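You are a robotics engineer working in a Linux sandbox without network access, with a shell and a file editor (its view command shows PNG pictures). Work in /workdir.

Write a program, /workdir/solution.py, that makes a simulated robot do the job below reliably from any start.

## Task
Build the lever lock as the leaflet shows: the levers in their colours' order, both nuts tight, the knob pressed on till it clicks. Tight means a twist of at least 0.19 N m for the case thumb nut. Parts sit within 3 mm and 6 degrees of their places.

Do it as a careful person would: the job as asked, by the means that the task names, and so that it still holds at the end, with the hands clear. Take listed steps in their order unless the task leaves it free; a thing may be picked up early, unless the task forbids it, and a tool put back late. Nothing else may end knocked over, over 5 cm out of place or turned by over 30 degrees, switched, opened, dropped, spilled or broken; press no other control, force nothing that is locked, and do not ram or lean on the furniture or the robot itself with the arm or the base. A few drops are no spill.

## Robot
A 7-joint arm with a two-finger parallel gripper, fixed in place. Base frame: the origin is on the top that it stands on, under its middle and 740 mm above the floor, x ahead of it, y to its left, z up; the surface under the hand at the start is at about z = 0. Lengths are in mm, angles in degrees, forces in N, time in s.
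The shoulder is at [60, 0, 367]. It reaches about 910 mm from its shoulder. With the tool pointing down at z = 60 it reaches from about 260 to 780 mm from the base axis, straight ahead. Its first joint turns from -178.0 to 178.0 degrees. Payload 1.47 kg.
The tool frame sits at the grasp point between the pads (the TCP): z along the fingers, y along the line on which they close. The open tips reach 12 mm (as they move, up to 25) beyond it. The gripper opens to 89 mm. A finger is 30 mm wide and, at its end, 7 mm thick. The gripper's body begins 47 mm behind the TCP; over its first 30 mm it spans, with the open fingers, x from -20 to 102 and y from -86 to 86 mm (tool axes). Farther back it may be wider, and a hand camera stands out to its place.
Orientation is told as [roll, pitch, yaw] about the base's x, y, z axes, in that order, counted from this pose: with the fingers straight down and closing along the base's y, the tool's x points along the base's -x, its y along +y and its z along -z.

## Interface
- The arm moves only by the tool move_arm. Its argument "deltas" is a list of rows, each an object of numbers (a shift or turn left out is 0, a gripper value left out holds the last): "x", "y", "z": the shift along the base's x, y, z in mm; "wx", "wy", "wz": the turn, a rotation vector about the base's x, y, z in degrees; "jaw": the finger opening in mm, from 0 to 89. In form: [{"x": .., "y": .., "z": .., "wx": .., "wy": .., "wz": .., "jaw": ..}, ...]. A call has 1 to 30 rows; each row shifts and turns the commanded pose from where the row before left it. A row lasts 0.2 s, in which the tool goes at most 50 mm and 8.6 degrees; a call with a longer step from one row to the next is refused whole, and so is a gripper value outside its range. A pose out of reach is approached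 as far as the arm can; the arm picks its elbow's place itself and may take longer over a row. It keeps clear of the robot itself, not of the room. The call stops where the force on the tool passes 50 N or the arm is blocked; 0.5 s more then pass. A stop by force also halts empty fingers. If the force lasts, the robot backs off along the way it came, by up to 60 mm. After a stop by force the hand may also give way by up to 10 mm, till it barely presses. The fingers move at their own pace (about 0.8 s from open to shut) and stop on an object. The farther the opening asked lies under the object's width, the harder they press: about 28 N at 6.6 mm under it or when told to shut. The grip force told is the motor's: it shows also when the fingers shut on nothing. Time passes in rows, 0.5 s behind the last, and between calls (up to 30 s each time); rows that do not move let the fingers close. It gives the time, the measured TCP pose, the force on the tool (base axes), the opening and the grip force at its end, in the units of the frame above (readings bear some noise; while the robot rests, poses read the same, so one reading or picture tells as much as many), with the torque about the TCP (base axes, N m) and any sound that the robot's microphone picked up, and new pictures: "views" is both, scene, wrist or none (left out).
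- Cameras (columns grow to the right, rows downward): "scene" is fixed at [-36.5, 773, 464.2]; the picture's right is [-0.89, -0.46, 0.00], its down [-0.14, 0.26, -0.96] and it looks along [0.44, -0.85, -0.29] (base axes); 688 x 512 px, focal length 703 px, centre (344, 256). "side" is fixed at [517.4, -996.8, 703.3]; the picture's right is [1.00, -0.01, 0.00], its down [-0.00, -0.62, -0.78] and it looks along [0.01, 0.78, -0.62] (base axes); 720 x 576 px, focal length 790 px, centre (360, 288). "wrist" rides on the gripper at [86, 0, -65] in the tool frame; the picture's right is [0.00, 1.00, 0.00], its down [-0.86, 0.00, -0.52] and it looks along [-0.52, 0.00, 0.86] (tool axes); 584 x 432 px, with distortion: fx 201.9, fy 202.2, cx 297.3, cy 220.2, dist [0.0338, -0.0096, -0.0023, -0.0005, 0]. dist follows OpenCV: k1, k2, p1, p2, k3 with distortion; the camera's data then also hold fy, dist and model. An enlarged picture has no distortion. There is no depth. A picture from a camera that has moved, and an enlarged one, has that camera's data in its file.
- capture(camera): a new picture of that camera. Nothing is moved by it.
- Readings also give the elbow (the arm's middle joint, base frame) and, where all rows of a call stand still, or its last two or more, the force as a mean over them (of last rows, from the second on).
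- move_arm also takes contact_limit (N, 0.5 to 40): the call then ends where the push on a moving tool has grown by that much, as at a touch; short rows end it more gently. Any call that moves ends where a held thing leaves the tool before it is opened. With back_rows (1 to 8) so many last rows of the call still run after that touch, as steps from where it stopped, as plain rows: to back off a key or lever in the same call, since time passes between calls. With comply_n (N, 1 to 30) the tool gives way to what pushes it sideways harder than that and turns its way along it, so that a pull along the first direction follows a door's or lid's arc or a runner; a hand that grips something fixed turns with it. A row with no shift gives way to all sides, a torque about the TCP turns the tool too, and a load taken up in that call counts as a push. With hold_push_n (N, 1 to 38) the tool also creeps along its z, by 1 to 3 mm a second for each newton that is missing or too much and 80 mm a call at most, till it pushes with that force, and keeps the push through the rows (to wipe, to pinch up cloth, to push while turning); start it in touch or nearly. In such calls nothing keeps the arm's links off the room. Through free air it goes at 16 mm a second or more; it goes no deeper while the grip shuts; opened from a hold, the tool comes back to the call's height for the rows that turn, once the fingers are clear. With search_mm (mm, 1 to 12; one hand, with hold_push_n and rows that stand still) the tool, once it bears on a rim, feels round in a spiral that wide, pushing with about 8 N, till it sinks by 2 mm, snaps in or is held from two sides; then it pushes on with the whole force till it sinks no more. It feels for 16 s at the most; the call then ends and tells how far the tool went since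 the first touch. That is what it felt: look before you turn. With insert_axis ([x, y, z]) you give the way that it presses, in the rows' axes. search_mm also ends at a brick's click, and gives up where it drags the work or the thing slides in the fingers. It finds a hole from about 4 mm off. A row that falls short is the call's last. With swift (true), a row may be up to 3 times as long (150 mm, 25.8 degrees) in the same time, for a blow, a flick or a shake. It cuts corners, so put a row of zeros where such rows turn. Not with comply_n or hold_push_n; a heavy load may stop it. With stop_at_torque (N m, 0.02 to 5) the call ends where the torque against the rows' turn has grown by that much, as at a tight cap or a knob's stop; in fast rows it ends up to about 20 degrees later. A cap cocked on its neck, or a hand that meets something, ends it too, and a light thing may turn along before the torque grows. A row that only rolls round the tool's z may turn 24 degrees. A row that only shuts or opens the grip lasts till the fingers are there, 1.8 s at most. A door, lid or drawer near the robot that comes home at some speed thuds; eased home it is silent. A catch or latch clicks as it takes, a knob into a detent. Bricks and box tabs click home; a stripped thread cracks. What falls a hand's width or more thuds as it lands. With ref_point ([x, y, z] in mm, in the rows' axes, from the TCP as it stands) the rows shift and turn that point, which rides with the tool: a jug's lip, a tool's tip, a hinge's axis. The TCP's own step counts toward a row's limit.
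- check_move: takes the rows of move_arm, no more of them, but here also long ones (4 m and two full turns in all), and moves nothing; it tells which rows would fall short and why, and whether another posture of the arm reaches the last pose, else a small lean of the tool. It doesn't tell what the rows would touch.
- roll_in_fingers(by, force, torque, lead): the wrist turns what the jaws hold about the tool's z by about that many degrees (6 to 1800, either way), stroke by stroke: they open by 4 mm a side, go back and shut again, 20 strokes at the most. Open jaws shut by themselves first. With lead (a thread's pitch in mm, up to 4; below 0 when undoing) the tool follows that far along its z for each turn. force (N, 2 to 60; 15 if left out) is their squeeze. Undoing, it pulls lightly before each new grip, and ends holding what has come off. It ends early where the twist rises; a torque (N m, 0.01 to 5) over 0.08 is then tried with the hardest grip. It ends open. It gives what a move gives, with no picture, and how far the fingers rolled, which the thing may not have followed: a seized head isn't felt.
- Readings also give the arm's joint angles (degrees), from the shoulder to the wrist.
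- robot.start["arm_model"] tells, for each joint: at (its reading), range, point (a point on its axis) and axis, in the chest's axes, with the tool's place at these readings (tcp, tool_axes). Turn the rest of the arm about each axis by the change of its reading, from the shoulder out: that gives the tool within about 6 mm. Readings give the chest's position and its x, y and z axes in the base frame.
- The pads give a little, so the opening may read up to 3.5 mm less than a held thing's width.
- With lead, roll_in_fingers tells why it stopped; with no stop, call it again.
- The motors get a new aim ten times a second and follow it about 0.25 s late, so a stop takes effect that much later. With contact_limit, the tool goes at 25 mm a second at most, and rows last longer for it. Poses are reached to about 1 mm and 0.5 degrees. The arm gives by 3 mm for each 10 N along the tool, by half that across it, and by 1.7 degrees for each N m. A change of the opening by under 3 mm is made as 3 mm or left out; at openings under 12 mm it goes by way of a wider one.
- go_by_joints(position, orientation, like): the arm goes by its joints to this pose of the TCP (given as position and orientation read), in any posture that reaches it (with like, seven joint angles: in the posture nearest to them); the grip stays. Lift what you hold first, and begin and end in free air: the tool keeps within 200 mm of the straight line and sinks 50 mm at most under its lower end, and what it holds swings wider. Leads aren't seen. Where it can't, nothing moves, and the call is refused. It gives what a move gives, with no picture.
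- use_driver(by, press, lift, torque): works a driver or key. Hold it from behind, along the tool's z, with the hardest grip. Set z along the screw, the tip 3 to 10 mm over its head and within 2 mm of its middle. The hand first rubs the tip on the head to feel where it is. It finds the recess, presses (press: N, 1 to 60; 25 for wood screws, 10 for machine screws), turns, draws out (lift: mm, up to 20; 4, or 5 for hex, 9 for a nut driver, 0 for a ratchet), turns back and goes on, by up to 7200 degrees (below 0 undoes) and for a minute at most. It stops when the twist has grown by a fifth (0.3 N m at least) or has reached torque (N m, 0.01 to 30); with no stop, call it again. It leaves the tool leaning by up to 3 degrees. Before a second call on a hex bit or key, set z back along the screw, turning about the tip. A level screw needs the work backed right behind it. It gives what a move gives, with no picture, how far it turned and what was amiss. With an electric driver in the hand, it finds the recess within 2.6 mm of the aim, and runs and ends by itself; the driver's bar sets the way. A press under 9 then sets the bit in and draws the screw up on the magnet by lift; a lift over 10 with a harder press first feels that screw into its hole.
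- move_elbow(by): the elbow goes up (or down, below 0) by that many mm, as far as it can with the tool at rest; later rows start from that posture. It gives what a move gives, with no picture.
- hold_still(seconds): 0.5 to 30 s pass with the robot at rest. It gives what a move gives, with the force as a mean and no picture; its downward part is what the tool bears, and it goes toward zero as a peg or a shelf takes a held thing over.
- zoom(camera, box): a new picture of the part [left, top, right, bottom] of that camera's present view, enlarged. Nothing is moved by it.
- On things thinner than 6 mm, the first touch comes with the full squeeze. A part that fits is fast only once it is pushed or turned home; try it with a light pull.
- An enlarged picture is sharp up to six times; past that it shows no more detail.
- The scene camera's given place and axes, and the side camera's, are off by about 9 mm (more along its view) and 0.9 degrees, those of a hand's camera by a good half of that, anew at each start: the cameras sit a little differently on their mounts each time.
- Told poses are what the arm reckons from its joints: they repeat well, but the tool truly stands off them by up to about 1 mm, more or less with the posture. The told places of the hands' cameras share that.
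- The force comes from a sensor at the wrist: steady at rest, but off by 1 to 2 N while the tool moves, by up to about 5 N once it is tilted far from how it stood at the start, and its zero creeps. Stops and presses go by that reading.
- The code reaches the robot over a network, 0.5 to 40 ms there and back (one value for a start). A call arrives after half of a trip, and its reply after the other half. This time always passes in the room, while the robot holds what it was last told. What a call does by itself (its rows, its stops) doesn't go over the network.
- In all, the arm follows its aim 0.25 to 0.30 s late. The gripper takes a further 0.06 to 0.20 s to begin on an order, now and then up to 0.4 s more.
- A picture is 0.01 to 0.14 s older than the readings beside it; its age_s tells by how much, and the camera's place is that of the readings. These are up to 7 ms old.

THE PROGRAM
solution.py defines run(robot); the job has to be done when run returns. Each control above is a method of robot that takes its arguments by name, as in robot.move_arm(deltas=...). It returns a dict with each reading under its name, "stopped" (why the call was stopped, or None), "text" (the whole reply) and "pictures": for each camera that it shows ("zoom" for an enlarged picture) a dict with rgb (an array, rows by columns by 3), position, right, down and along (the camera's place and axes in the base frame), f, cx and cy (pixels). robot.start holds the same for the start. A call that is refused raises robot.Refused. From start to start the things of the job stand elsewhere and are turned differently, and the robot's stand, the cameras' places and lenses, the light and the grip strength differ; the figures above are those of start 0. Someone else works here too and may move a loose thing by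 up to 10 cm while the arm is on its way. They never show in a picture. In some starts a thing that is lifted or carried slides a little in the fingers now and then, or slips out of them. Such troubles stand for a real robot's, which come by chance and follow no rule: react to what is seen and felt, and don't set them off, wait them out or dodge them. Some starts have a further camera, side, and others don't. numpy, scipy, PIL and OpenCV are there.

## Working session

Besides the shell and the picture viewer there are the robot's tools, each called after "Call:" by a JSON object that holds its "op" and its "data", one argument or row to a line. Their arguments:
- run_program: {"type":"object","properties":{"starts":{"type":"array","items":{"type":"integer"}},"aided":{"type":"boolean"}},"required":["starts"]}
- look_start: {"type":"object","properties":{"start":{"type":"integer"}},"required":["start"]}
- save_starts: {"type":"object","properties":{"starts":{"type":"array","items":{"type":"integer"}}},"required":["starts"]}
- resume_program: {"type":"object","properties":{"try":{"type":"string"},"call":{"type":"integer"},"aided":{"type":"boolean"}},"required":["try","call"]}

Start 0 reads:
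time_s: 0.0
position: [462.8, 2.1, 263.8]
orientation: [0.0, 0.0, 0.0]
ft_force: [0.0, 0.0, 0.0]
wrist_torque: [-0.01, 0.0, 0.0]
width: 88.8
gripper_force: 0.1
joint angles: [83.4, -39.0, -75.2, 133.9, -42.1, 65.0, -146.9]
elbow: [90.0, -178.9, 603.1]
chest position: [-0.1, -0.1, 367.1]
chest axes: [[1.0, 0.0, 0.0], [0.0, 1.0, 0.0], [0.0, 0.0, 1.0]]
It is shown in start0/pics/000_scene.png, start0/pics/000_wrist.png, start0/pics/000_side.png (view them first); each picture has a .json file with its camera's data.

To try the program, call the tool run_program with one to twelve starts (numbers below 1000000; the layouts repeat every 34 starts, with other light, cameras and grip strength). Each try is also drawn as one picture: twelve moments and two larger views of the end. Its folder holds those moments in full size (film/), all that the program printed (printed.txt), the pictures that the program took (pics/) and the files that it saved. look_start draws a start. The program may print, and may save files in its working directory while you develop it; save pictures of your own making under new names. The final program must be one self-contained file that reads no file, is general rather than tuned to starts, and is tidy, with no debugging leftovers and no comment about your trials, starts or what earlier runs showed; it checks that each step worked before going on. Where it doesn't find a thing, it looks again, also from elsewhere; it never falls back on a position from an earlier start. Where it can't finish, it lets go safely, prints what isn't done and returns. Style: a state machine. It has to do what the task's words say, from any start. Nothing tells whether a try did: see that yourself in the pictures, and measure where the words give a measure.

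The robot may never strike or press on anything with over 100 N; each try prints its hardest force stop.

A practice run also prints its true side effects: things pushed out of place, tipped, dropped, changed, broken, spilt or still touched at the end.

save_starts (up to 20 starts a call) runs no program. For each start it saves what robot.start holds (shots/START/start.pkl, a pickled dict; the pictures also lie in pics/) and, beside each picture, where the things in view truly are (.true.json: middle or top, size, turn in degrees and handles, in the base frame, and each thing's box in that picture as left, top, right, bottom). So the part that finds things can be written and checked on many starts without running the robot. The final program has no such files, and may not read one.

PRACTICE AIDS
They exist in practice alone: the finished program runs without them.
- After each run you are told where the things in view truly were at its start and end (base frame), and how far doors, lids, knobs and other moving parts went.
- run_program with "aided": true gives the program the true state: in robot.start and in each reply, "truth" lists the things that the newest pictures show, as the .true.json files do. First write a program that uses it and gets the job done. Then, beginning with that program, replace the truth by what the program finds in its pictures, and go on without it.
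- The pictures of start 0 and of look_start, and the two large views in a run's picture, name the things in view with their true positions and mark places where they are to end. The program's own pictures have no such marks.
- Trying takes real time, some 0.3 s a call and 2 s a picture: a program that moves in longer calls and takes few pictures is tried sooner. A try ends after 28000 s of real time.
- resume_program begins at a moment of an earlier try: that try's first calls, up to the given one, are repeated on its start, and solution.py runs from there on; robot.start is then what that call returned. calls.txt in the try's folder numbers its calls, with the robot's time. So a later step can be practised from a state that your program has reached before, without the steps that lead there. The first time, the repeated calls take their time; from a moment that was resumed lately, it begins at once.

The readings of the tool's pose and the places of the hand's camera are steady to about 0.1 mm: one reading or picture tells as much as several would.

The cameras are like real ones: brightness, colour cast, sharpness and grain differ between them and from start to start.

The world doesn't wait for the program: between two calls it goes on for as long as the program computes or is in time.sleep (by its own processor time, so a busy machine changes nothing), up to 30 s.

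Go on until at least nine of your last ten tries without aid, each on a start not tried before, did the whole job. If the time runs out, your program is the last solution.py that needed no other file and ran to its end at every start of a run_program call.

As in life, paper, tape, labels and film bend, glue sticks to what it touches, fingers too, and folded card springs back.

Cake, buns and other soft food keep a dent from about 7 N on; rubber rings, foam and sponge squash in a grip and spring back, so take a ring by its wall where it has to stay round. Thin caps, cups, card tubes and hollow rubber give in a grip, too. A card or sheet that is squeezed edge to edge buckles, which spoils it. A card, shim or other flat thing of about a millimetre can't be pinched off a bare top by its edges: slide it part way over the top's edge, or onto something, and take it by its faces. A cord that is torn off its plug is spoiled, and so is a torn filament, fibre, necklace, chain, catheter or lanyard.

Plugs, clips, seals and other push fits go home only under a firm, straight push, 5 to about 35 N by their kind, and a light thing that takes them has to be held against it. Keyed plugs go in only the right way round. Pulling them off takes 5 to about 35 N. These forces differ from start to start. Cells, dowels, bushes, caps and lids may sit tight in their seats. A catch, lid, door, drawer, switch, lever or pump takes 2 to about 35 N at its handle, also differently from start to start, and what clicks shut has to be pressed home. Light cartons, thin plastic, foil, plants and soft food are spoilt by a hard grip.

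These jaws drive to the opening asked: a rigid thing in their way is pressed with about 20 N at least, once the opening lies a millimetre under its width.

```bash
cd /workdir; ls -laR . | head -60; cat start0/pics/*.json; nproc; free -g; python3 -c "import cv2, numpy, scipy; print(cv2.__version__, numpy.__version__, scipy.__version__)"
```

```text
.:
total 16
drwxr-xr-x  4 agent agent 4096 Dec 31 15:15 .
drwxr-xr-x 22 root  root  4096 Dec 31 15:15 ..
drwxr-xr-x  2 agent agent 4096 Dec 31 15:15 pics
drwxr-xr-x  3 agent agent 4096 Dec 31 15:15 start0

./pics:
total 8
drwxr-xr-x 2 agent agent 4096 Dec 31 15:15 .
drwxr-xr-x 4 agent agent 4096 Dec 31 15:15 ..

./start0:
total 12
drwxr-xr-x 3 agent agent 4096 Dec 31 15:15 .
drwxr-xr-x 4 agent agent 4096 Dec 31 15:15 ..
drwxr-xr-x 2 agent agent 4096 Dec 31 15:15 pics

./start0/pics:
total 1544
drwxr-xr-x 2 agent agent   4096 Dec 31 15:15 .
drwxr-xr-x 3 agent agent   4096 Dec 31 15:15 ..
-rw-r--r-- 1 agent agent    196 Jan  1  1970 000_scene.json
-rw-r--r-- 1 agent agent 558943 Jan  1  1970 000_scene.png
-rw-r--r-- 1 agent agent    193 Jan  1  1970 000_side.json
-rw-r--r-- 1 agent agent 650644 Jan  1  1970 000_side.png
-rw-r--r-- 1 agent agent    270 Jan  1  1970 000_wrist.json
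-rw-r--r-- 1 agent agent 344771 Jan  1  1970 000_wrist.png
{"position": [-36.5, 773.0, 464.2], "right": [-0.8871, -0.4617, 0.0], "down": [-0.1359, 0.2611, -0.9557], "along": [0.4412, -0.8478, -0.2943], "f": 703.4, "cx": 344.0, "cy": 256.0, "age_s": 0.094}{"position": [517.4, -996.8, 703.3], "right": [1.0, -0.0072, 0.0], "down": [-0.0045, -0.6227, -0.7825], "along": [0.0057, 0.7824, -0.6227], "f": 790.2, "cx": 360.0, "cy": 288.0, "age_s": 0.082}{"position": [377.2, 2.2, 328.8], "right": [0.0006, 1.0, 0.0014], "down": [0.8565, -0.0012, 0.5161], "along": [0.5161, 0.0008, -0.8565], "f": 201.9, "cx": 297.3, "cy": 220.2, "fy": 202.2, "dist": [0.0338, -0.0096, -0.0023, -0.0005, 0], "model": "radial", "age_s": 0.084}2
               total        used        free      shared  buff/cache   available
Mem:               3           0           3           0           0           3
Swap:              0           0           0
4.12.0 2.3.5 1.16.1
```

View /workdir/start0/pics/000_scene.png

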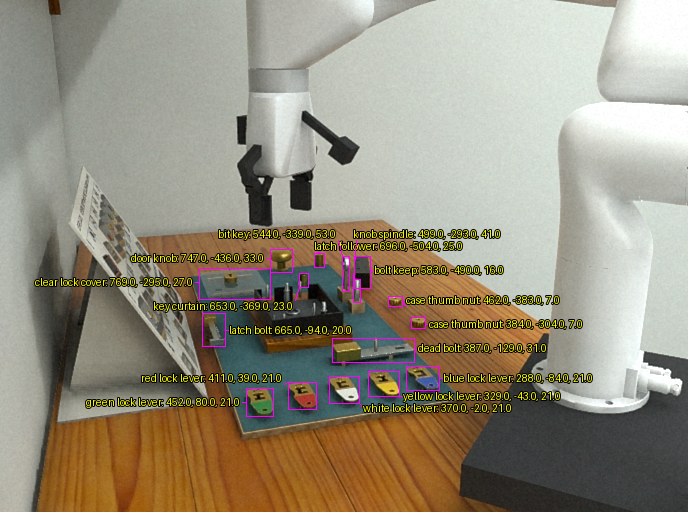

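View /workdir/start0/pics/000_wrist.png

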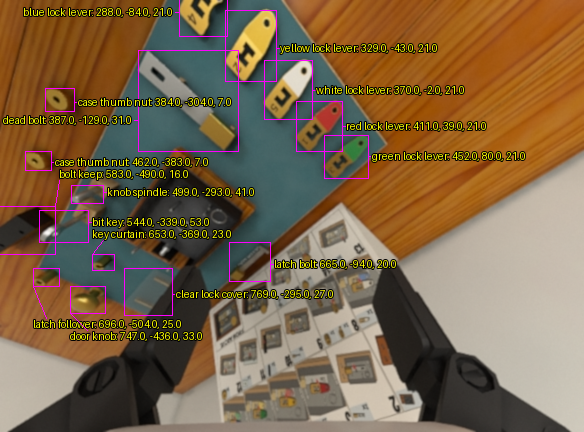

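View /workdir/start0/pics/000_side.png

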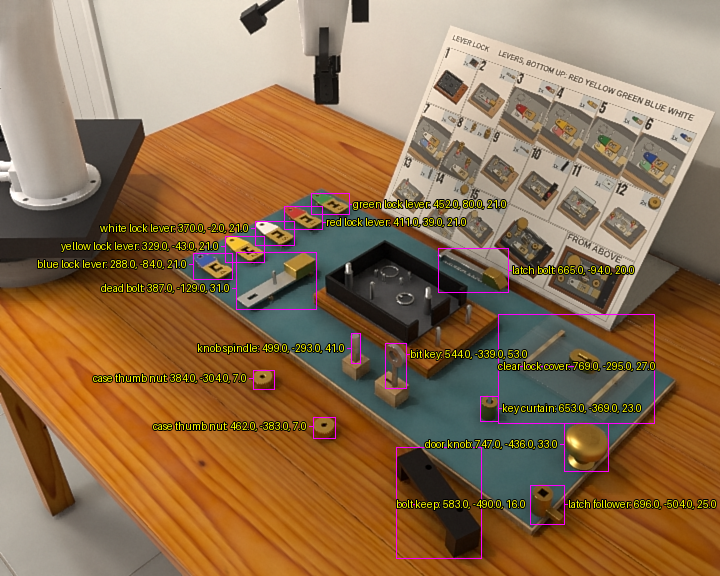

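Call:
{"op": "save_starts", "data": {
  "starts": [0,1,2,3,4,5,6,7,8,9,10,11,12,13,14,15,16,17,18,19]
}}

```text
shots/0: start.pkl, pics/000_scene.true.json, pics/000_wrist.true.json, pics/000_side.true.json
shots/1: start.pkl, pics/000_scene.true.json, pics/000_wrist.true.json, pics/000_side.true.json
shots/2: start.pkl, pics/000_scene.true.json, pics/000_wrist.true.json, pics/000_side.true.json
shots/3: start.pkl, pics/000_scene.true.json, pics/000_wrist.true.json, pics/000_side.true.json
shots/4: start.pkl, pics/000_scene.true.json, pics/000_wrist.true.json, pics/000_side.true.json
shots/5: start.pkl, pics/000_scene.true.json, pics/000_wrist.true.json, pics/000_side.true.json
shots/6: start.pkl, pics/000_scene.true.json, pics/000_wrist.true.json, pics/000_side.true.json
shots/7: start.pkl, pics/000_scene.true.json, pics/000_wrist.true.json, pics/000_side.true.json
shots/8: start.pkl, pics/000_scene.true.json, pics/000_wrist.true.json, pics/000_side.true.json
shots/9: start.pkl, pics/000_scene.true.json, pics/000_wrist.true.json, pics/000_side.true.json
shots/10: start.pkl, pics/000_scene.true.json, pics/000_wrist.true.json, pics/000_side.true.json
shots/11: start.pkl, pics/000_scene.true.json, pics/000_wrist.true.json, pics/000_side.true.json
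shots/12: start.pkl, pics/000_scene.true.json, pics/000_wrist.true.json, pics/000_side.true.json
shots/13: start.pkl, pics/000_scene.true.json, pics/000_wrist.true.json, pics/000_side.true.json
shots/14: start.pkl, pics/000_scene.true.json, pics/000_wrist.true.json, pics/000_side.true.json
shots/15: start.pkl, pics/000_scene.true.json, pics/000_wrist.true.json, pics/000_side.true.json
shots/16: start.pkl, pics/000_scene.true.json, pics/000_wrist.true.json, pics/000_side.true.json
shots/17: start.pkl, pics/000_scene.true.json, pics/000_wrist.true.json, pics/000_side.true.json
shots/18: start.pkl, pics/000_scene.true.json, pics/000_wrist.true.json, pics/000_side.true.json
shots/19: start.pkl, pics/000_scene.true.json, pics/000_wrist.true.json, pics/000_side.true.json
```

Call:
{"op": "look_start", "data": {
  "start": 1
}}

```text
time_s: 0.0
position: [160.6, -372.8, 343.5]
orientation: [0.1, 0.0, 0.1]
ft_force: [-0.1, 0.1, -0.1]
wrist_torque: [-0.01, -0.02, 0.0]
width: 88.8
gripper_force: 0.1
joint angles: [-80.4, -16.6, 5.0, 131.2, 1.6, 65.4, 103.6]
elbow: [58.9, 34.0, 663.0]
chest position: [-0.2, -0.1, 367.1]
chest axes: [[1.0, 0.0, 0.0], [0.0, 1.0, 0.0], [0.0, 0.0, 1.0]]
pictures: runs/002_start1/pics/000_scene.png, runs/002_start1/pics/000_wrist.png, runs/002_start1/pics/000_side.png
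```

```bash
cd /workdir; ls; ls shots/0 shots/0/pics; cat shots/0/pics/000_side.true.json; python3 -c "
import pickle
d=pickle.load(open('shots/0/start.pkl','rb'))
for k,v in d.items():
    if k!='pictures': print(k, v)
for k,v in d['pictures'].items(): print(k, {a:(b if a!='rgb' else b.shape) for a,b in v.items()})
"
```

```text
pics
runs
shots
start0
shots/0:
pics
start.pkl

shots/0/pics:
000_scene.json
000_scene.png
000_scene.true.json
000_side.json
000_side.png
000_side.true.json
000_wrist.json
000_wrist.png
000_wrist.true.json
{"time_s": 0.0, "things": [{"name": "dead bolt", "centre": [387.0, -129.0, 31.0], "size": [124.0, 26.0, 26.0], "yaw": 45.0, "tilt": 0, "foot_top_z": [18.0, 44.0], "box": [236, 252, 316, 309]}, {"name": "red lock lever", "centre": [411.0, 39.0, 21.0], "size": [70.0, 28.0, 3.0], "yaw": -45.0, "tilt": 0, "foot_top_z": [19.0, 22.0], "box": [284, 206, 322, 229]}, {"name": "yellow lock lever", "centre": [329.0, -43.0, 21.0], "size": [70.0, 28.0, 3.0], "yaw": -45.0, "tilt": 0, "foot_top_z": [19.0, 22.0], "box": [225, 236, 264, 262]}, {"name": "green lock lever", "centre": [452.0, 80.0, 21.0], "size": [70.0, 28.0, 3.0], "yaw": -45.0, "tilt": 0, "foot_top_z": [19.0, 22.0], "box": [311, 193, 349, 214]}, {"name": "blue lock lever", "centre": [288.0, -84.0, 21.0], "size": [70.0, 28.0, 3.0], "yaw": -45.0, "tilt": 0, "foot_top_z": [19.0, 22.0], "box": [193, 253, 232, 279]}, {"name": "white lock lever", "centre": [370.0, -2.0, 21.0], "size": [70.0, 28.0, 3.0], "yaw": -45.0, "tilt": 0, "foot_top_z": [19.0, 22.0], "box": [255, 221, 294, 245]}, {"name": "key curtain", "centre": [653.0, -369.0, 23.0], "size": [18.0, 18.0, 24.0], "yaw": -96.0, "tilt": 0, "foot_top_z": [11.0, 35.0], "box": [480, 396, 498, 421]}, {"name": "latch follower", "centre": [696.0, -504.0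, 25.0], "size": [20.0, 36.0, 27.0], "yaw": 43.0, "tilt": 0, "foot_top_z": [11.0, 38.0], "box": [530, 485, 564, 524]}, {"name": "latch bolt", "centre": [665.0, -94.0, 20.0], "size": [110.0, 24.0, 18.0], "yaw": -44.0, "tilt": 0, "foot_top_z": [11.0, 29.0], "box": [438, 248, 508, 292]}, {"name": "bolt keep", "centre": [583.0, -490.0, 16.0], "size": [30.0, 116.0, 32.0], "yaw": 28.0, "tilt": 0, "foot_top_z": [0.0, 32.0], "box": [396, 447, 481, 558]}, {"name": "clear lock cover", "centre": [769.0, -295.0, 27.0], "size": [150.0, 116.0, 15.0], "yaw": -45.0, "tilt": 0, "foot_top_z": [19.0, 34.0], "box": [498, 314, 655, 422]}, {"name": "knob spindle", "centre": [499.0, -293.0, 41.0], "size": [11.0, 11.0, 59.0], "yaw": -45.0, "tilt": 0, "foot_top_z": [11.0, 70.0], "box": [351, 333, 360, 363]}, {"name": "bit key", "centre": [544.0, -339.0, 53.0], "size": [28.0, 7.0, 84.0], "yaw": -45.0, "tilt": 0, "foot_top_z": [11.0, 95.0], "box": [385, 343, 406, 388]}, {"name": "case thumb nut", "centre": [462.0, -383.0, 7.0], "size": [25.0, 25.0, 13.0], "yaw": 88.0, "tilt": 0, "foot_top_z": [0.0, 13.0], "box": [313, 417, 335, 438]}, {"name": "case thumb nut", "centre": [384.0, -304.0, 7.0], "size": [25.0, 25.0, 13.0], "yaw": 144.0, "tilt": 0, "foot_top_z": [0.0, 13.0], "box": [253, 370, 274, 389]}, {"name": "door knob", "centre": [747.0, -436.0, 33.0], "size": [46.0, 45.0, 44.0], "yaw": 126.0, "tilt": 0, "foot_top_z": [11.0, 55.0], "box": [564, 423, 608, 471]}]}stopped None
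text time_s: 0.0
position: [462.8, 2.1, 263.8]
orientation: [0.0, 0.0, 0.0]
ft_force: [0.0, 0.0, 0.0]
wrist_torque: [-0.01, 0.0, 0.0]
width: 88.8
gripper_force: 0.1
joint angles: [83.4, -39.0, -75.2, 133.9, -42.1, 65.0, -146.9]
elbow: [90.0, -178.9, 603.1]
chest position: [-0.1, -0.1, 367.1]
chest axes: [[1.0, 0.0, 0.0], [0.0, 1.0, 0.0], [0.0, 0.0, 1.0]]
time_s 0.0
position [462.8, 2.1, 263.8]
orientation [0.0, 0.0, 0.0]
ft_force [0.0, 0.0, 0.0]
wrist_torque [-0.01, 0.0, 0.0]
width 88.8
gripper_force 0.1
joint angles [83.4, -39.0, -75.2, 133.9, -42.1, 65.0, -146.9]
elbow [90.0, -178.9, 603.1]
chest position [-0.1, -0.1, 367.1]
chest axes [[1.0, 0.0, 0.0], [0.0, 1.0, 0.0], [0.0, 0.0, 1.0]]
arm_model {'at': [83.4, -38.99, -75.21, 133.86, -42.14, 64.99, -146.87], 'range': [[-175.0, 175.0], [-116.0, 118.0], [-175.0, 175.0], [-3.0, 181.0], [-175.0, 175.0], [-95.0, 178.0], [-175.0, 175.0]], 'point': [[60.0, 0.0, 0.0], [60.0, 0.0, 0.0], [38.8, -183.1, 227.8], [90.4, -178.6, 236.2], [399.2, -39.4, 143.5], [399.2, -39.4, 143.5], [462.8, 2.2, 46.5]], 'axis': [[0.0, 0.0, 1.0], [-0.9934, 0.1149, 0.0], [-0.0723, -0.6249, 0.7773], [-0.1672, 0.7759, 0.6083], [0.7591, 0.495, -0.4228], [-0.5461, 0.8377, 0.0002], [-0.0001, 0.0002, -1.0]], 'slides': [False, False, False, False, False, False, False], 'tcp': [462.8, 2.2, -103.3], 'tool_axes': [[-1.0, 0.0005, 0.0001], [0.0005, 1.0, 0.0002], [-0.0001, 0.0002, -1.0]]}
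scene {'position': array([-36.5, 773. , 464.2]), 'right': array([-0.8871, -0.4617,  0.    ]), 'down': array([-0.1359,  0.2611, -0.9557]), 'along': array([ 0.4412, -0.8478, -0.2943]), 'f': 703.4, 'cx': 344.0, 'cy': 256.0, 'age_s': 0.094, 'rgb': (512, 688, 3)}
wrist {'position': array([377.2,   2.2, 328.8]), 'right': array([6.0e-04, 1.0e+00, 1.4e-03]), 'down': array([ 0.8565, -0.0012,  0.5161]), 'along': array([ 5.161e-01,  8.000e-04, -8.565e-01]), 'f': 201.9, 'cx': 297.3, 'cy': 220.2, 'fy': 202.2, 'dist': array([ 0.0338, -0.0096, -0.0023, -0.0005,  0.    ]), 'model': 'radial', 'age_s': 0.084, 'rgb': (432, 584, 3)}
side {'position': array([ 517.4, -996.8,  703.3]), 'right': array([ 1.    , -0.0072,  0.    ]), 'down': array([-0.0045, -0.6227, -0.7825]), 'along': array([ 0.0057,  0.7824, -0.6227]), 'f': 790.2, 'cx': 360.0, 'cy': 288.0, 'age_s': 0.082, 'rgb': (576, 720, 3)}
```

View /workdir/runs/002_start1/pics/000_scene.png

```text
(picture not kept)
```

View /workdir/runs/002_start1/pics/000_side.png

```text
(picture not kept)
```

View /workdir/runs/002_start1/pics/000_wrist.png

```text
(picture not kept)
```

Call:
{"op": "save_starts", "data": {
  "starts": [20,21,22,23,24,25,26,27,28,29,30,31,32,33,34,35,36,37,38,39]
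}}

```text
shots/20: start.pkl, pics/000_scene.true.json, pics/000_wrist.true.json, pics/000_side.true.json
shots/21: start.pkl, pics/000_scene.true.json, pics/000_wrist.true.json, pics/000_side.true.json
shots/22: start.pkl, pics/000_scene.true.json, pics/000_wrist.true.json, pics/000_side.true.json
shots/23: start.pkl, pics/000_scene.true.json, pics/000_wrist.true.json, pics/000_side.true.json
shots/24: start.pkl, pics/000_scene.true.json, pics/000_wrist.true.json, pics/000_side.true.json
shots/25: start.pkl, pics/000_scene.true.json, pics/000_wrist.true.json, pics/000_side.true.json
shots/26: start.pkl, pics/000_scene.true.json, pics/000_wrist.true.json, pics/000_side.true.json
shots/27: start.pkl, pics/000_scene.true.json, pics/000_wrist.true.json, pics/000_side.true.json
shots/28: start.pkl, pics/000_scene.true.json, pics/000_wrist.true.json, pics/000_side.true.json
shots/29: start.pkl, pics/000_scene.true.json, pics/000_wrist.true.json, pics/000_side.true.json
shots/30: start.pkl, pics/000_scene.true.json, pics/000_wrist.true.json, pics/000_side.true.json
shots/31: start.pkl, pics/000_scene.true.json, pics/000_wrist.true.json, pics/000_side.true.json
shots/32: start.pkl, pics/000_scene.true.json, pics/000_wrist.true.json, pics/000_side.true.json
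shots/33: start.pkl, pics/000_scene.true.json, pics/000_wrist.true.json, pics/000_side.true.json
shots/34: start.pkl, pics/000_scene.true.json, pics/000_wrist.true.json, pics/000_side.true.json
shots/35: start.pkl, pics/000_scene.true.json, pics/000_wrist.true.json, pics/000_side.true.json
shots/36: start.pkl, pics/000_scene.true.json, pics/000_wrist.true.json, pics/000_side.true.json
shots/37: start.pkl, pics/000_scene.true.json, pics/000_wrist.true.json, pics/000_side.true.json
shots/38: start.pkl, pics/000_scene.true.json, pics/000_wrist.true.json, pics/000_side.true.json
shots/39: start.pkl, pics/000_scene.true.json, pics/000_wrist.true.json, pics/000_side.true.json
```

```bash
cd /workdir; mkdir -p dev; cat > dev/truths.py <<'E'
import json,glob,pickle,sys
import numpy as np
def truth(s):
    out=[]
    for f in sorted(glob.glob(f'/workdir/shots/{s}/pics/*.true.json')):
        for t in json.load(open(f))['things']:
            if not any(o['name']==t['name'] and o['centre']==t['centre'] for o in out): out.append(t)
    return out
if __name__=='__main__':
  for s in range(40):
    try: d=pickle.load(open(f'/workdir/shots/{s}/start.pkl','rb'))
    except: continue
    T=truth(s)
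    g=lambda n:[t for t in T if t['name']==n]
    db=g('dead bolt')
    print(s,list(d['pictures']),d['position'],len(T),db and (db[0]['centre'],db[0]['yaw']), 'scene',d['pictures']['scene']['position'],d['pictures']['scene']['f'],d['pictures']['wrist']['f'], d['pictures']['wrist']['rgb'].shape)
E
python3 dev/truths.py
```

```text
0 ['scene', 'wrist', 'side'] [462.8, 2.1, 263.8] 16 ([387.0, -129.0, 31.0], 45.0) scene [-36.5 773.  464.2] 703.4 201.9 (432, 584, 3)
1 ['scene', 'wrist', 'side'] [160.6, -372.8, 343.5] 16 ([317.0, -129.0, 31.0], 45.0) scene [  362.5 -1118.6   474. ] 703.4 201.9 (432, 584, 3)
2 ['scene', 'wrist', 'side'] [406.8, 221.4, 336.9] 16 ([312.0, 135.0, 31.0], 68.0) scene [-289.7  405.1  397.8] 625.2 201.9 (432, 584, 3)
3 ['scene', 'wrist', 'side'] [224.6, -445.0, 288.2] 16 ([281.0, -164.0, 31.0], 45.0) scene [  351.5 -1118.4   461.5] 703.4 201.9 (432, 584, 3)
4 ['scene', 'wrist', 'side'] [265.0, -263.5, 324.0] 16 ([387.0, -129.0, 31.0], 45.0) scene [-98.4 676.4 644.5] 703.4 201.9 (432, 584, 3)
5 ['scene', 'wrist', 'side'] [488.7, 51.6, 315.3] 16 ([352.0, -164.0, 31.0], 45.0) scene [-357.5 -220.4  542.4] 645.5 201.9 (432, 584, 3)
6 ['scene', 'wrist', 'side'] [373.7, -358.0, 309.1] 16 ([250.0, -135.0, 24.0], 43.0) scene [ -0.7 419.5 409.6] 626.0 201.9 (432, 584, 3)
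7 ['scene', 'wrist', 'side'] [461.6, 31.4, 260.3] 16 ([423.0, -93.0, 31.0], 45.0) scene [-131.1  277.7  322. ] 690.2 201.9 (432, 584, 3)
8 ['scene', 'wrist', 'side'] [386.9, -284.4, 316.8] 16 ([330.0, -132.0, 31.0], 56.0) scene [-52.4 423.4 330.9] 675.6 201.9 (432, 584, 3)
9 ['scene', 'wrist', 'side'] [460.8, -43.8, 280.9] 16 ([281.0, -164.0, 31.0], 45.0) scene [-412.7 -241.7  516.1] 644.8 201.9 (432, 584, 3)
10 ['scene', 'wrist', 'side'] [461.8, -35.8, 320.9] 16 ([352.0, -164.0, 31.0], 45.0) scene [-35.9 356.9 469.2] 703.4 201.9 (432, 584, 3)
11 ['scene', 'wrist', 'side'] [516.3, -138.3, 274.9] 16 ([314.0, -123.0, 29.0], 3.0) scene [ 90.4 498.2 308.2] 643.2 201.9 (432, 584, 3)
12 ['scene', 'wrist', 'side'] [459.7, 47.2, 268.4] 16 ([281.0, -235.0, 31.0], 45.0) scene [-477.6 -403.5  367.4] 585.7 201.9 (432, 584, 3)
13 ['scene', 'wrist', 'side'] [462.6, 8.0, 295.1] 16 ([281.0, -93.0, 31.0], 45.0) scene [ 55.3 503.  430.3] 603.2 201.9 (432, 584, 3)
14 ['scene', 'wrist', 'side'] [461.9, 19.8, 265.7] 16 ([317.0, -129.0, 31.0], 45.0) scene [121.9 503.  403.1] 616.6 201.9 (432, 584, 3)
15 ['scene', 'wrist', 'side'] [413.7, -303.4, 364.1] 16 ([246.0, -199.0, 31.0], 45.0) scene [-462.2 -164.5  423.1] 694.6 201.9 (432, 584, 3)
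16 ['scene', 'wrist', 'side'] [413.4, 141.8, 365.3] 16 ([317.0, -58.0, 31.0], 45.0) scene [-127.4  441.1  369.8] 687.6 201.9 (432, 584, 3)
17 ['scene', 'wrist', 'side'] [246.7, -339.2, 270.8] 16 ([281.0, -93.0, 31.0], 45.0) scene [  348.  -1075.3   419.2] 703.4 201.9 (432, 584, 3)
18 ['scene', 'wrist', 'side'] [232.9, -310.4, 272.3] 16 ([281.0, -93.0, 31.0], 45.0) scene [-194.1  724.3  619.7] 703.4 201.9 (432, 584, 3)
19 ['scene', 'wrist', 'side'] [456.9, -75.9, 309.4] 16 ([317.0, -199.0, 31.0], 45.0) scene [-369.3 -241.7  527.5] 616.2 201.9 (432, 584, 3)
20 ['scene', 'wrist', 'side'] [423.6, 197.0, 314.4] 16 ([265.0, 183.0, 31.0], 90.0) scene [-321.8  484.4  375. ] 618.0 201.9 (432, 584, 3)
21 ['scene', 'wrist', 'side'] [293.0, -340.7, 345.8] 16 ([387.0, -58.0, 31.0], 45.0) scene [-327.2 -259.5  522.3] 686.6 201.9 (432, 584, 3)
22 ['scene', 'wrist', 'side'] [462.6, 2.5, 289.8] 16 ([281.0, -23.0, 31.0], 45.0) scene [-143.5  506.9  334.8] 703.4 201.9 (432, 584, 3)
23 ['scene', 'wrist', 'side'] [353.5, -194.2, 296.7] 16 ([246.0, -199.0, 31.0], 45.0) scene [-516.9 -286.8  403.8] 619.9 201.9 (432, 584, 3)
24 ['scene', 'wrist', 'side'] [323.5, 305.5, 286.7] 16 ([265.0, 233.0, 31.0], 90.0) scene [-334.8  512.8  360.2] 692.9 201.9 (432, 584, 3)
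25 ['scene', 'wrist', 'side'] [462.6, 13.3, 280.8] 16 ([285.0, -84.0, 24.0], 46.0) scene [-455.1 -276.9  454.4] 596.9 201.9 (432, 584, 3)
26 ['scene', 'wrist', 'side'] [219.3, -379.6, 295.5] 16 ([387.0, -199.0, 31.0], 45.0) scene [ 74.8 386.5 426.1] 647.7 201.9 (432, 584, 3)
27 ['scene', 'wrist', 'side'] [445.4, 127.0, 289.4] 16 ([315.0, 233.0, 31.0], 90.0) scene [-341.2  294.7  387.8] 668.4 201.9 (432, 584, 3)
28 ['scene', 'wrist', 'side'] [423.2, -202.7, 330.1] 16 ([317.0, -199.0, 31.0], 45.0) scene [-408.7 -134.8  399.8] 649.3 201.9 (432, 584, 3)
29 ['scene', 'wrist', 'side'] [458.2, -64.7, 363.7] 16 ([317.0, -58.0, 31.0], 45.0) scene [-135.5  790.3  557.2] 703.4 201.9 (432, 584, 3)
30 ['scene', 'wrist', 'side'] [459.3, -56.6, 292.0] 16 ([246.0, -199.0, 31.0], 45.0) scene [-491.8 -251.4  507.3] 668.4 201.9 (432, 584, 3)
31 ['scene', 'wrist', 'side'] [455.0, -86.2, 345.6] 16 ([293.0, -37.0, 24.0], 44.0) scene [-29.1 448.2 525.8] 690.7 201.9 (432, 584, 3)
32 ['scene', 'wrist', 'side'] [403.4, 150.4, 308.4] 16 ([284.0, -31.0, 29.0], 135.0) scene [ 94.4 545.7 343.3] 628.1 201.9 (432, 584, 3)
33 ['scene', 'wrist', 'side'] [414.4, 5.2, 334.8] 16 ([265.0, 183.0, 31.0], 90.0) scene [-362.5  388.7  361.8] 638.7 201.9 (432, 584, 3)
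34 ['scene', 'wrist', 'side'] [459.0, -62.3, 353.1] 16 ([387.0, -129.0, 31.0], 45.0) scene [-337.5 -321.6  491.3] 594.7 201.9 (432, 584, 3)
35 ['scene', 'wrist', 'side'] [364.8, -376.2, 312.6] 16 ([317.0, -129.0, 31.0], 45.0) scene [  384.5 -1111.7   494.2] 703.4 201.9 (432, 584, 3)
36 ['scene', 'wrist', 'side'] [458.4, 64.2, 274.7] 16 ([312.0, 135.0, 31.0], 68.0) scene [ 456.2 -181.2 1366.8] 703.4 201.9 (432, 584, 3)
37 ['scene', 'wrist', 'side'] [381.1, -348.6, 327.6] 16 ([281.0, -164.0, 31.0], 45.0) scene [  354.7 -1125.4   440. ] 703.4 201.9 (432, 584, 3)
38 ['scene', 'wrist', 'side'] [461.7, -30.2, 284.1] 16 ([387.0, -129.0, 31.0], 45.0) scene [127.2 427.2 518.9] 614.1 201.9 (432, 584, 3)
39 ['scene', 'wrist', 'side'] [465.1, 55.1, 360.3] 16 ([352.0, -164.0, 31.0], 45.0) scene [-420.8 -308.8  372. ] 622.9 201.9 (432, 584, 3)
```

```bash
cd /workdir; cat > dev/t2.py <<'E'
from truths import *
# express in the frame of the spindle/key (fixed to the mat)
for s in range(34):
    T=truth(s)
    g=lambda n:[t for t in T if t['name']==n]
    sp=np.array(g('knob spindle')[0]['centre'][:2]); k=np.array(g('bit key')[0]['centre'][:2])
    u=(k-sp)/np.linalg.norm(k-sp); a=np.degrees(np.arctan2(u[1],u[0])); a=round(a/22.5)*22.5
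    u=np.array([np.cos(np.radians(a)),np.sin(np.radians(a))]); v=np.array([-u[1],u[0]])
    print(s,'sp',sp,'ang',a)
    print('   ',' | '.join('%s %d,%d,%d y%d%s'%(t['name'].replace(' lock lever','').split()[-1] if 'bolt' not in t['name'] else t['name'][:6],round((np.array(t['centre'][:2])-sp)@u),round((np.array(t['centre'][:2])-sp)@v),t['centre'][2],(t['yaw']-a+180)%360-180,' T%d'%t['tilt'] if t['tilt'] else '') for t in sorted(T,key=lambda t:t['name']) if t['name']!='knob spindle'))
E
cd dev; python3 t2.py
```

```text
0 sp [ 499. -293.] ang -45.0
    key 64,-1,53 y0 | blue -297,-1,21 y0 | bolt k 199,-80,16 y73 | nut 37,-90,7 y133 | nut -74,-89,7 y-171 | cover 192,190,27 y0 | dead b -195,37,31 y90 | knob 276,74,33 y171 | green -297,231,21 y0 | curtain 163,55,23 y-51 | latch  -23,258,20 y1 | follower 288,-10,25 y88 | red -297,173,21 y0 | white -297,115,21 y0 | yellow -297,57,21 y0
1 sp [ 428. -293.] ang -45.0
    key 65,0,53 y0 | blue -297,-1,21 y0 | bolt k 75,-96,16 y-107 | nut -124,-103,7 y-59 | nut -134,-46,9 y-2 T28 | cover 192,190,27 y0 | dead b -194,37,31 y90 | knob 240,64,33 y0 | green -297,231,21 y0 | curtain 120,49,23 y0 | latch  -170,243,20 y-28 | follower 261,-23,25 y-19 | red -297,173,21 y0 | white -297,115,21 y0 | yellow -297,57,21 y0
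2 sp [510.  95.] ang 0.0
    key 65,0,53 y0 | blue -297,-1,21 y0 | bolt k 167,-47,24 y68 T15 | nut -96,-83,7 y81 | nut -7,-131,7 y9 | cover 192,190,27 y0 | dead b -198,40,31 y68 | knob 240,65,33 y0 | green -297,231,21 y0 | curtain 120,50,23 y0 | latch  -182,239,20 y177 | follower 258,-16,25 y-164 | red -297,173,21 y0 | white -297,115,21 y0 | yellow -297,57,21 y0
3 sp [ 392. -329.] ang -45.0
    key 65,0,53 y0 | blue -296,-1,21 y0 | bolt k 131,-50,25 y10 T9 | nut -146,-43,11 y0 T46 | nut -45,-95,7 y-78 | cover 192,191,27 y0 | dead b -195,38,31 y90 | knob 240,65,33 y0 | green -297,232,21 y0 | curtain 274,13,23 y-66 | latch  -194,190,20 y90 | follower 175,45,25 y0 | red -296,173,21 y0 | white -296,115,21 y0 | yellow -296,57,21 y0
4 sp [ 499. -293.] ang -45.0
    key 64,-1,53 y0 | blue -297,-1,21 y0 | bolt k 170,-74,22 y135 T7 | nut -72,-89,7 y-91 | nut -99,-45,9 y-24 T31 | cover 192,190,27 y0 | dead b -195,37,31 y90 | knob 240,64,33 y0 | green -297,231,21 y0 | curtain 120,49,23 y0 | latch  -86,235,20 y24 | follower 265,-8,25 y-79 | red -297,173,21 y0 | white -297,115,21 y0 | yellow -297,57,21 y0
5 sp [ 463. -329.] ang -45.0
    key 65,0,53 y0 | blue -297,-1,21 y0 | bolt k 99,-98,16 y31 | nut -108,-108,7 y-32 | nut -7,-44,9 y16 T31 | cover 192,190,27 y0 | dead b -195,38,31 y90 | knob 277,83,33 y168 | green -297,232,21 y0 | curtain 120,50,23 y0 | latch  -194,190,20 y90 | follower 243,-74,14 y80 | red -296,173,21 y0 | white -296,115,21 y0 | yellow -297,57,21 y0
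6 sp [ 392. -329.] ang -45.0
    key 65,0,53 y0 | blue -296,-1,21 y0 | bolt k 203,-91,22 y21 T6 | nut -20,-71,7 y118 | nut -115,-89,7 y-175 | cover 192,191,27 y0 | dead b -238,37,24 y88 | knob 240,65,33 y0 | green -297,232,21 y0 | curtain 120,51,23 y0 | latch  -194,190,20 y90 | follower 318,59,8 y130 T90 | red -296,173,21 y0 | white -296,115,21 y0 | yellow -296,57,21 y0
7 sp [ 534. -258.] ang -45.0
    key 65,0,53 y0 | blue -297,-1,21 y0 | bolt k 165,-7,27 y90 | nut 49,-61,7 y-51 | nut -109,-83,7 y-109 | cover 192,190,27 y0 | dead b -195,38,31 y90 | knob 212,78,33 y98 | green -297,231,21 y0 | curtain 145,52,23 y0 | latch  -201,181,20 y-123 | follower 269,-11,25 y-177 | red -297,173,21 y0 | white -297,115,21 y0 | yellow -297,57,21 y0
8 sp [ 428. -293.] ang -45.0
    key 65,0,53 y0 | blue -297,-1,21 y0 | bolt k 72,-82,15 y-88 T90 | nut -48,-102,7 y-39 | nut -78,-27,18 y164 | cover 192,190,27 y0 | dead b -183,45,31 y101 | knob 273,79,33 y-38 | green -297,231,21 y0 | curtain 226,-86,12 y52 | latch  8,254,20 y-168 | follower 175,45,25 y0 | red -297,173,21 y0 | white -297,115,21 y0 | yellow -297,57,21 y0
9 sp [ 392. -329.] ang -45.0
    key 65,0,53 y0 | blue -296,-1,21 y0 | bolt k 217,-54,24 y-40 T8 | nut -61,-27,18 y-21 | nut -134,-127,7 y-48 | cover 192,191,27 y0 | dead b -195,38,31 y90 | knob 267,74,33 y18 | green -297,232,21 y0 | curtain 120,51,23 y0 | latch  -185,255,20 y-1 | follower 197,57,25 y-177 | red -296,173,21 y0 | white -296,115,21 y0 | yellow -296,57,21 y0
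10 sp [ 463. -329.] ang -45.0
    key 65,0,53 y0 | blue -297,-1,21 y0 | bolt k 122,-74,16 y97 | nut -71,-48,12 y10 T90 | nut -8,-121,7 y33 | cover 192,190,27 y0 | dead b -195,38,31 y90 | knob 235,91,33 y-6 | green -297,232,21 y0 | curtain 138,49,23 y-45 | latch  -215,216,20 y-115 | follower 218,11,25 y-47 | red -296,173,21 y0 | white -296,115,21 y0 | yellow -297,57,21 y0
11 sp [ 428. -293.] ang -45.0
    key 65,0,53 y0 | blue -297,-1,21 y0 | bolt k 165,-7,27 y90 | nut -137,-83,7 y97 | nut -69,-105,7 y-95 | cover 192,190,27 y0 | dead b -201,40,29 y48 T5 | knob 240,64,33 y0 | green -297,231,21 y0 | curtain 120,49,23 y0 | latch  -195,190,20 y90 | follower 278,-30,25 y9 | red -297,173,21 y0 | white -297,115,21 y0 | yellow -297,57,21 y0
12 sp [ 392. -400.] ang -45.0
    key 64,1,53 y0 | blue -297,0,21 y0 | bolt k 128,-97,16 y-59 | nut 6,-113,7 y20 | nut -102,8,18 y-132 | cover 192,191,27 y0 | dead b -195,38,31 y90 | knob 228,81,33 y175 | green -297,232,21 y0 | curtain 288,23,23 y-49 | latch  -195,191,20 y90 | follower 175,46,25 y0 | red -297,174,21 y0 | white -297,116,21 y0 | yellow -297,58,21 y0
13 sp [ 392. -258.] ang -45.0
    key 65,0,53 y0 | blue -296,-1,21 y0 | bolt k 210,-59,24 y175 T8 | nut -81,-4,18 y-23 | nut -32,-134,7 y149 | cover 193,190,27 y0 | dead b -195,38,31 y90 | knob 364,70,21 y34 T173 | green -296,231,21 y0 | curtain 98,54,23 y167 | latch  -187,247,20 y-177 | follower 175,45,25 y0 | red -296,173,21 y0 | white -296,115,21 y0 | yellow -296,57,21 y0
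14 sp [ 428. -293.] ang -45.0
    key 65,0,53 y0 | blue -297,-1,21 y0 | bolt k 185,-76,22 y-139 T7 | nut -54,-170,7 y-106 | nut -150,-4,18 y-60 | cover 192,190,27 y0 | dead b -194,37,31 y90 | knob 255,62,33 y-4 | green -297,231,21 y0 | curtain 267,-56,9 y1 T90 | latch  -221,168,20 y90 | follower 175,45,25 y0 | red -297,173,21 y0 | white -297,115,21 y0 | yellow -297,57,21 y0
15 sp [ 357. -364.] ang -45.0
    key 65,0,53 y0 | blue -297,-1,21 y0 | bolt k 214,-55,16 y89 | nut -138,-86,7 y57 | nut 26,-107,7 y87 | cover 192,190,27 y0 | dead b -195,38,31 y90 | knob 260,93,33 y-83 | green -297,231,21 y0 | curtain 120,49,23 y0 | latch  -194,190,20 y90 | follower 237,9,25 y22 | red -297,173,21 y0 | white -297,115,21 y0 | yellow -297,57,21 y0
16 sp [ 428. -223.] ang -45.0
    key 65,0,53 y0 | blue -298,-1,21 y0 | bolt k 206,-35,27 y116 | nut 40,-78,7 y16 | nut -101,11,18 y-64 | cover 192,190,27 y0 | dead b -195,38,31 y90 | knob 231,81,33 y146 | green -298,231,21 y0 | curtain 133,52,23 y161 | latch  -198,160,20 y144 | follower 175,45,25 y0 | red -298,173,21 y0 | white -298,115,21 y0 | yellow -298,57,21 y0
17 sp [ 392. -258.] ang -45.0
    key 65,0,53 y0 | blue -296,-1,21 y0 | bolt k 53,-66,16 y-74 | nut -72,-45,9 y33 T29 | nut -118,-131,7 y-53 | cover 193,190,27 y0 | dead b -195,38,31 y90 | knob 240,65,33 y0 | green -296,231,21 y0 | curtain 121,50,23 y0 | latch  -201,175,20 y73 | follower 175,45,25 y0 | red -296,173,21 y0 | white -296,115,21 y0 | yellow -296,57,21 y0
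18 sp [ 392. -258.] ang -45.0
    key 65,0,53 y0 | blue -296,-1,21 y0 | bolt k 204,-66,16 y102 | nut -125,-101,7 y48 | nut 45,-96,7 y-164 | cover 193,190,27 y0 | dead b -195,38,31 y90 | knob 240,65,33 y0 | green -296,231,21 y0 | curtain 313,46,9 y-91 T90 | latch  -176,218,20 y108 | follower 285,-1,25 y124 | red -296,173,21 y0 | white -296,115,21 y0 | yellow -296,57,21 y0
19 sp [ 428. -364.] ang -45.0
    key 65,0,53 y0 | blue -297,-1,21 y0 | bolt k 209,-68,15 y-66 T90 | nut -74,6,18 y113 | nut -64,-64,7 y-34 | cover 192,190,27 y0 | dead b -195,38,31 y90 | knob 240,64,33 y0 | green -297,231,21 y0 | curtain 120,49,23 y0 | latch  -216,174,20 y76 | follower 191,59,25 y169 | red -297,173,21 y0 | white -297,115,21 y0 | yellow -297,57,21 y0
20 sp [460. 145.] ang 0.0
    key 65,0,53 y0 | blue -297,-1,21 y0 | bolt k 112,-87,16 y62 | nut -148,-112,7 y-95 | nut -96,-58,7 y86 | cover 192,190,27 y0 | dead b -195,38,31 y90 | knob 288,79,33 y117 | green -297,231,21 y0 | curtain 262,-61,9 y0 T90 | latch  -195,190,20 y90 | follower 175,45,25 y0 | red -297,173,21 y0 | white -297,115,21 y0 | yellow -297,57,21 y0
21 sp [ 499. -223.] ang -45.0
    key 64,-1,53 y0 | blue -298,-1,21 y0 | bolt k 132,-63,16 y-92 | nut 18,-71,7 y21 | nut -103,-6,18 y142 | cover 192,190,27 y0 | dead b -196,37,31 y90 | knob 208,65,33 y-28 | green -298,231,21 y0 | curtain 225,-65,12 y9 | latch  -156,231,20 y17 | follower 315,23,8 y122 T90 | red -298,173,21 y0 | white -298,115,21 y0 | yellow -298,57,21 y0
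22 sp [ 392. -187.] ang -45.0
    key 65,0,53 y0 | blue -296,-1,21 y0 | bolt k 204,-76,15 y97 T90 | nut -100,-134,7 y-138 | nut -149,2,18 y115 | cover 193,190,27 y0 | dead b -194,37,31 y90 | knob 240,65,33 y0 | green -296,231,21 y0 | curtain 121,50,23 y0 | latch  -194,190,20 y90 | follower 175,45,25 y0 | red -296,173,21 y0 | white -296,115,21 y0 | yellow -296,57,21 y0
23 sp [ 357. -364.] ang -45.0
    key 65,0,53 y0 | blue -297,-1,21 y0 | bolt k 104,-93,16 y-136 | nut -138,-124,7 y90 | nut -32,-94,7 y-87 | cover 192,190,27 y0 | dead b -195,38,31 y90 | knob 274,63,33 y-15 | green -297,231,21 y0 | curtain 235,-58,12 y-144 | latch  -194,190,20 y90 | follower 277,0,25 y20 | red -297,173,21 y0 | white -297,115,21 y0 | yellow -297,57,21 y0
24 sp [460. 195.] ang 0.0
    key 65,0,53 y0 | blue -297,-1,21 y0 | bolt k 99,-89,22 y150 T6 | nut -59,9,18 y-73 | nut 12,-126,7 y-142 | cover 192,190,27 y0 | dead b -195,38,31 y90 | knob 240,65,33 y0 | green -297,231,21 y0 | curtain 120,50,23 y0 | latch  -199,219,20 y-138 | follower 298,10,19 y-124 T20 | red -297,173,21 y0 | white -297,115,21 y0 | yellow -297,57,21 y0
25 sp [ 357. -364.] ang -45.0
    key 65,0,53 y0 | blue -297,-1,21 y0 | bolt k 112,-79,16 y117 | nut -115,-62,7 y85 | nut -100,0,18 y137 | cover 192,190,27 y0 | dead b -249,147,24 y91 | knob 277,71,33 y-175 | green -297,231,21 y0 | curtain 240,-51,12 y89 | latch  -194,190,20 y90 | follower 175,45,25 y0 | red -298,173,21 y0 | white -298,115,21 y0 | yellow -297,57,21 y0
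26 sp [ 499. -364.] ang -45.0
    key 64,-1,53 y0 | blue -297,-1,21 y0 | bolt k 120,-83,16 y62 | nut 29,-62,7 y116 | nut -55,-102,7 y-67 | cover 192,190,27 y0 | dead b -196,37,31 y90 | knob 184,65,33 y-24 | green -297,231,21 y0 | curtain 120,49,23 y0 | latch  -195,190,20 y90 | follower 245,-56,14 y-78 | red -297,173,21 y0 | white -297,115,21 y0 | yellow -297,57,21 y0
27 sp [510. 195.] ang 0.0
    key 65,0,53 y0 | blue -297,-1,21 y0 | bolt k 175,-97,16 y-101 | nut -101,-102,7 y-96 | nut 35,-84,7 y131 | cover 192,190,27 y0 | dead b -195,38,31 y90 | knob 289,91,33 y-161 | green -297,231,21 y0 | curtain 231,33,23 y22 | latch  -195,190,20 y90 | follower 317,25,8 y93 T90 | red -297,173,21 y0 | white -297,115,21 y0 | yellow -297,57,21 y0
28 sp [ 428. -364.] ang -45.0
    key 65,0,53 y0 | blue -297,-1,21 y0 | bolt k 160,-85,22 y141 T6 | nut -103,-45,9 y-161 T31 | nut -35,-66,7 y-21 T180 | cover 192,190,27 y0 | dead b -195,38,31 y90 | knob 285,94,33 y174 | green -297,231,21 y0 | curtain 120,49,23 y0 | latch  -214,186,20 y-65 | follower 258,-12,25 y-48 | red -297,173,21 y0 | white -297,115,21 y0 | yellow -297,57,21 y0
29 sp [ 428. -223.] ang -45.0
    key 65,0,53 y0 | blue -298,-1,21 y0 | bolt k 187,-69,16 y93 | nut 47,-103,7 y144 | nut -49,-90,7 y-49 | cover 192,190,27 y0 | dead b -195,38,31 y90 | knob 382,72,21 y-114 T173 | green -298,231,21 y0 | curtain 120,50,23 y0 | latch  -226,221,20 y101 | follower 260,-13,25 y151 | red -298,173,21 y0 | white -298,115,21 y0 | yellow -298,57,21 y0
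30 sp [ 357. -364.] ang -45.0
    key 65,0,53 y0 | blue -297,-1,21 y0 | bolt k 62,-99,16 y103 | nut -56,-90,7 y64 | nut 25,-43,12 y178 T53 | cover 192,190,27 y0 | dead b -195,38,31 y90 | knob 240,65,33 y0 | green -297,231,21 y0 | curtain 173,51,23 y-91 | latch  -153,231,20 y172 | follower 243,-67,14 y-34 | red -297,173,21 y0 | white -297,115,21 y0 | yellow -297,57,21 y0
31 sp [ 428. -223.] ang -45.0
    key 65,0,53 y0 | blue -298,-1,21 y0 | bolt k 115,-85,16 y-50 | nut -19,-69,7 y-127 | nut -74,-144,7 y-180 | cover 192,190,27 y0 | dead b -227,36,24 y89 | knob 287,78,33 y170 | green -298,231,21 y0 | curtain 254,-2,23 y29 | latch  -78,245,20 y-158 | follower 175,45,25 y0 | red -298,173,21 y0 | white -298,115,21 y0 | yellow -298,57,21 y0
32 sp [ 392. -258.] ang -45.0
    key 65,0,53 y0 | blue -296,-1,21 y0 | bolt k 129,-38,27 y-15 T10 | nut -142,-28,18 y95 | nut 35,-107,7 y42 | cover 193,190,27 y0 | dead b -237,84,29 y-180 T5 | knob 264,70,33 y93 | green -296,231,21 y0 | curtain 214,47,23 y-141 | latch  -194,190,20 y90 | follower 256,-55,14 y33 | red -296,173,21 y0 | white -296,115,21 y0 | yellow -297,57,21 y0
33 sp [460. 145.] ang 0.0
    key 65,0,53 y0 | blue -297,-1,21 y0 | bolt k 218,-76,23 y165 T6 | nut 48,-73,7 y94 | nut -66,-82,7 y168 | cover 192,190,27 y0 | dead b -195,38,31 y90 | knob 231,80,33 y175 | green -297,231,21 y0 | curtain 120,50,23 y0 | latch  -195,190,20 y90 | follower 269,24,25 y75 | red -297,173,21 y0 | white -297,115,21 y0 | yellow -297,57,21 y0
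```

```bash
cd /workdir; cat > dev/sheet.py <<'E'
import sys,cv2,numpy as np
def sheet(files,out,cols=4,w=480):
    ims=[]
    for f in files:
        im=cv2.imread(f) if isinstance(f,str) else f
        h=int(im.shape[0]*w/im.shape[1]); im=cv2.resize(im,(w,h),interpolation=cv2.INTER_AREA if im.shape[1]>w else cv2.INTER_CUBIC)
        if isinstance(f,str): cv2.putText(im,f[-28:],(3,14),0,0.45,(0,255,255),1)
        ims.append(im)
    H=max(i.shape[0] for i in ims)
    rows=(len(ims)+cols-1)//cols
    S=np.zeros((rows*H,cols*w,3),np.uint8)
    for i,im in enumerate(ims): S[(i//cols)*H:(i//cols)*H+im.shape[0],(i%cols)*w:(i%cols+1)*w]=im
    cv2.imwrite(out,S)
if __name__=='__main__':
    sheet(sys.argv[4:],sys.argv[1],int(sys.argv[2]),int(sys.argv[3]))
E
python3 dev/sheet.py dev/s.png 4 480 $(for i in 2 6 11 13 20 24 25 27 31 32 33 36; do echo shots/$i/pics/000_side.png; done)
```

```text
(no output)
```

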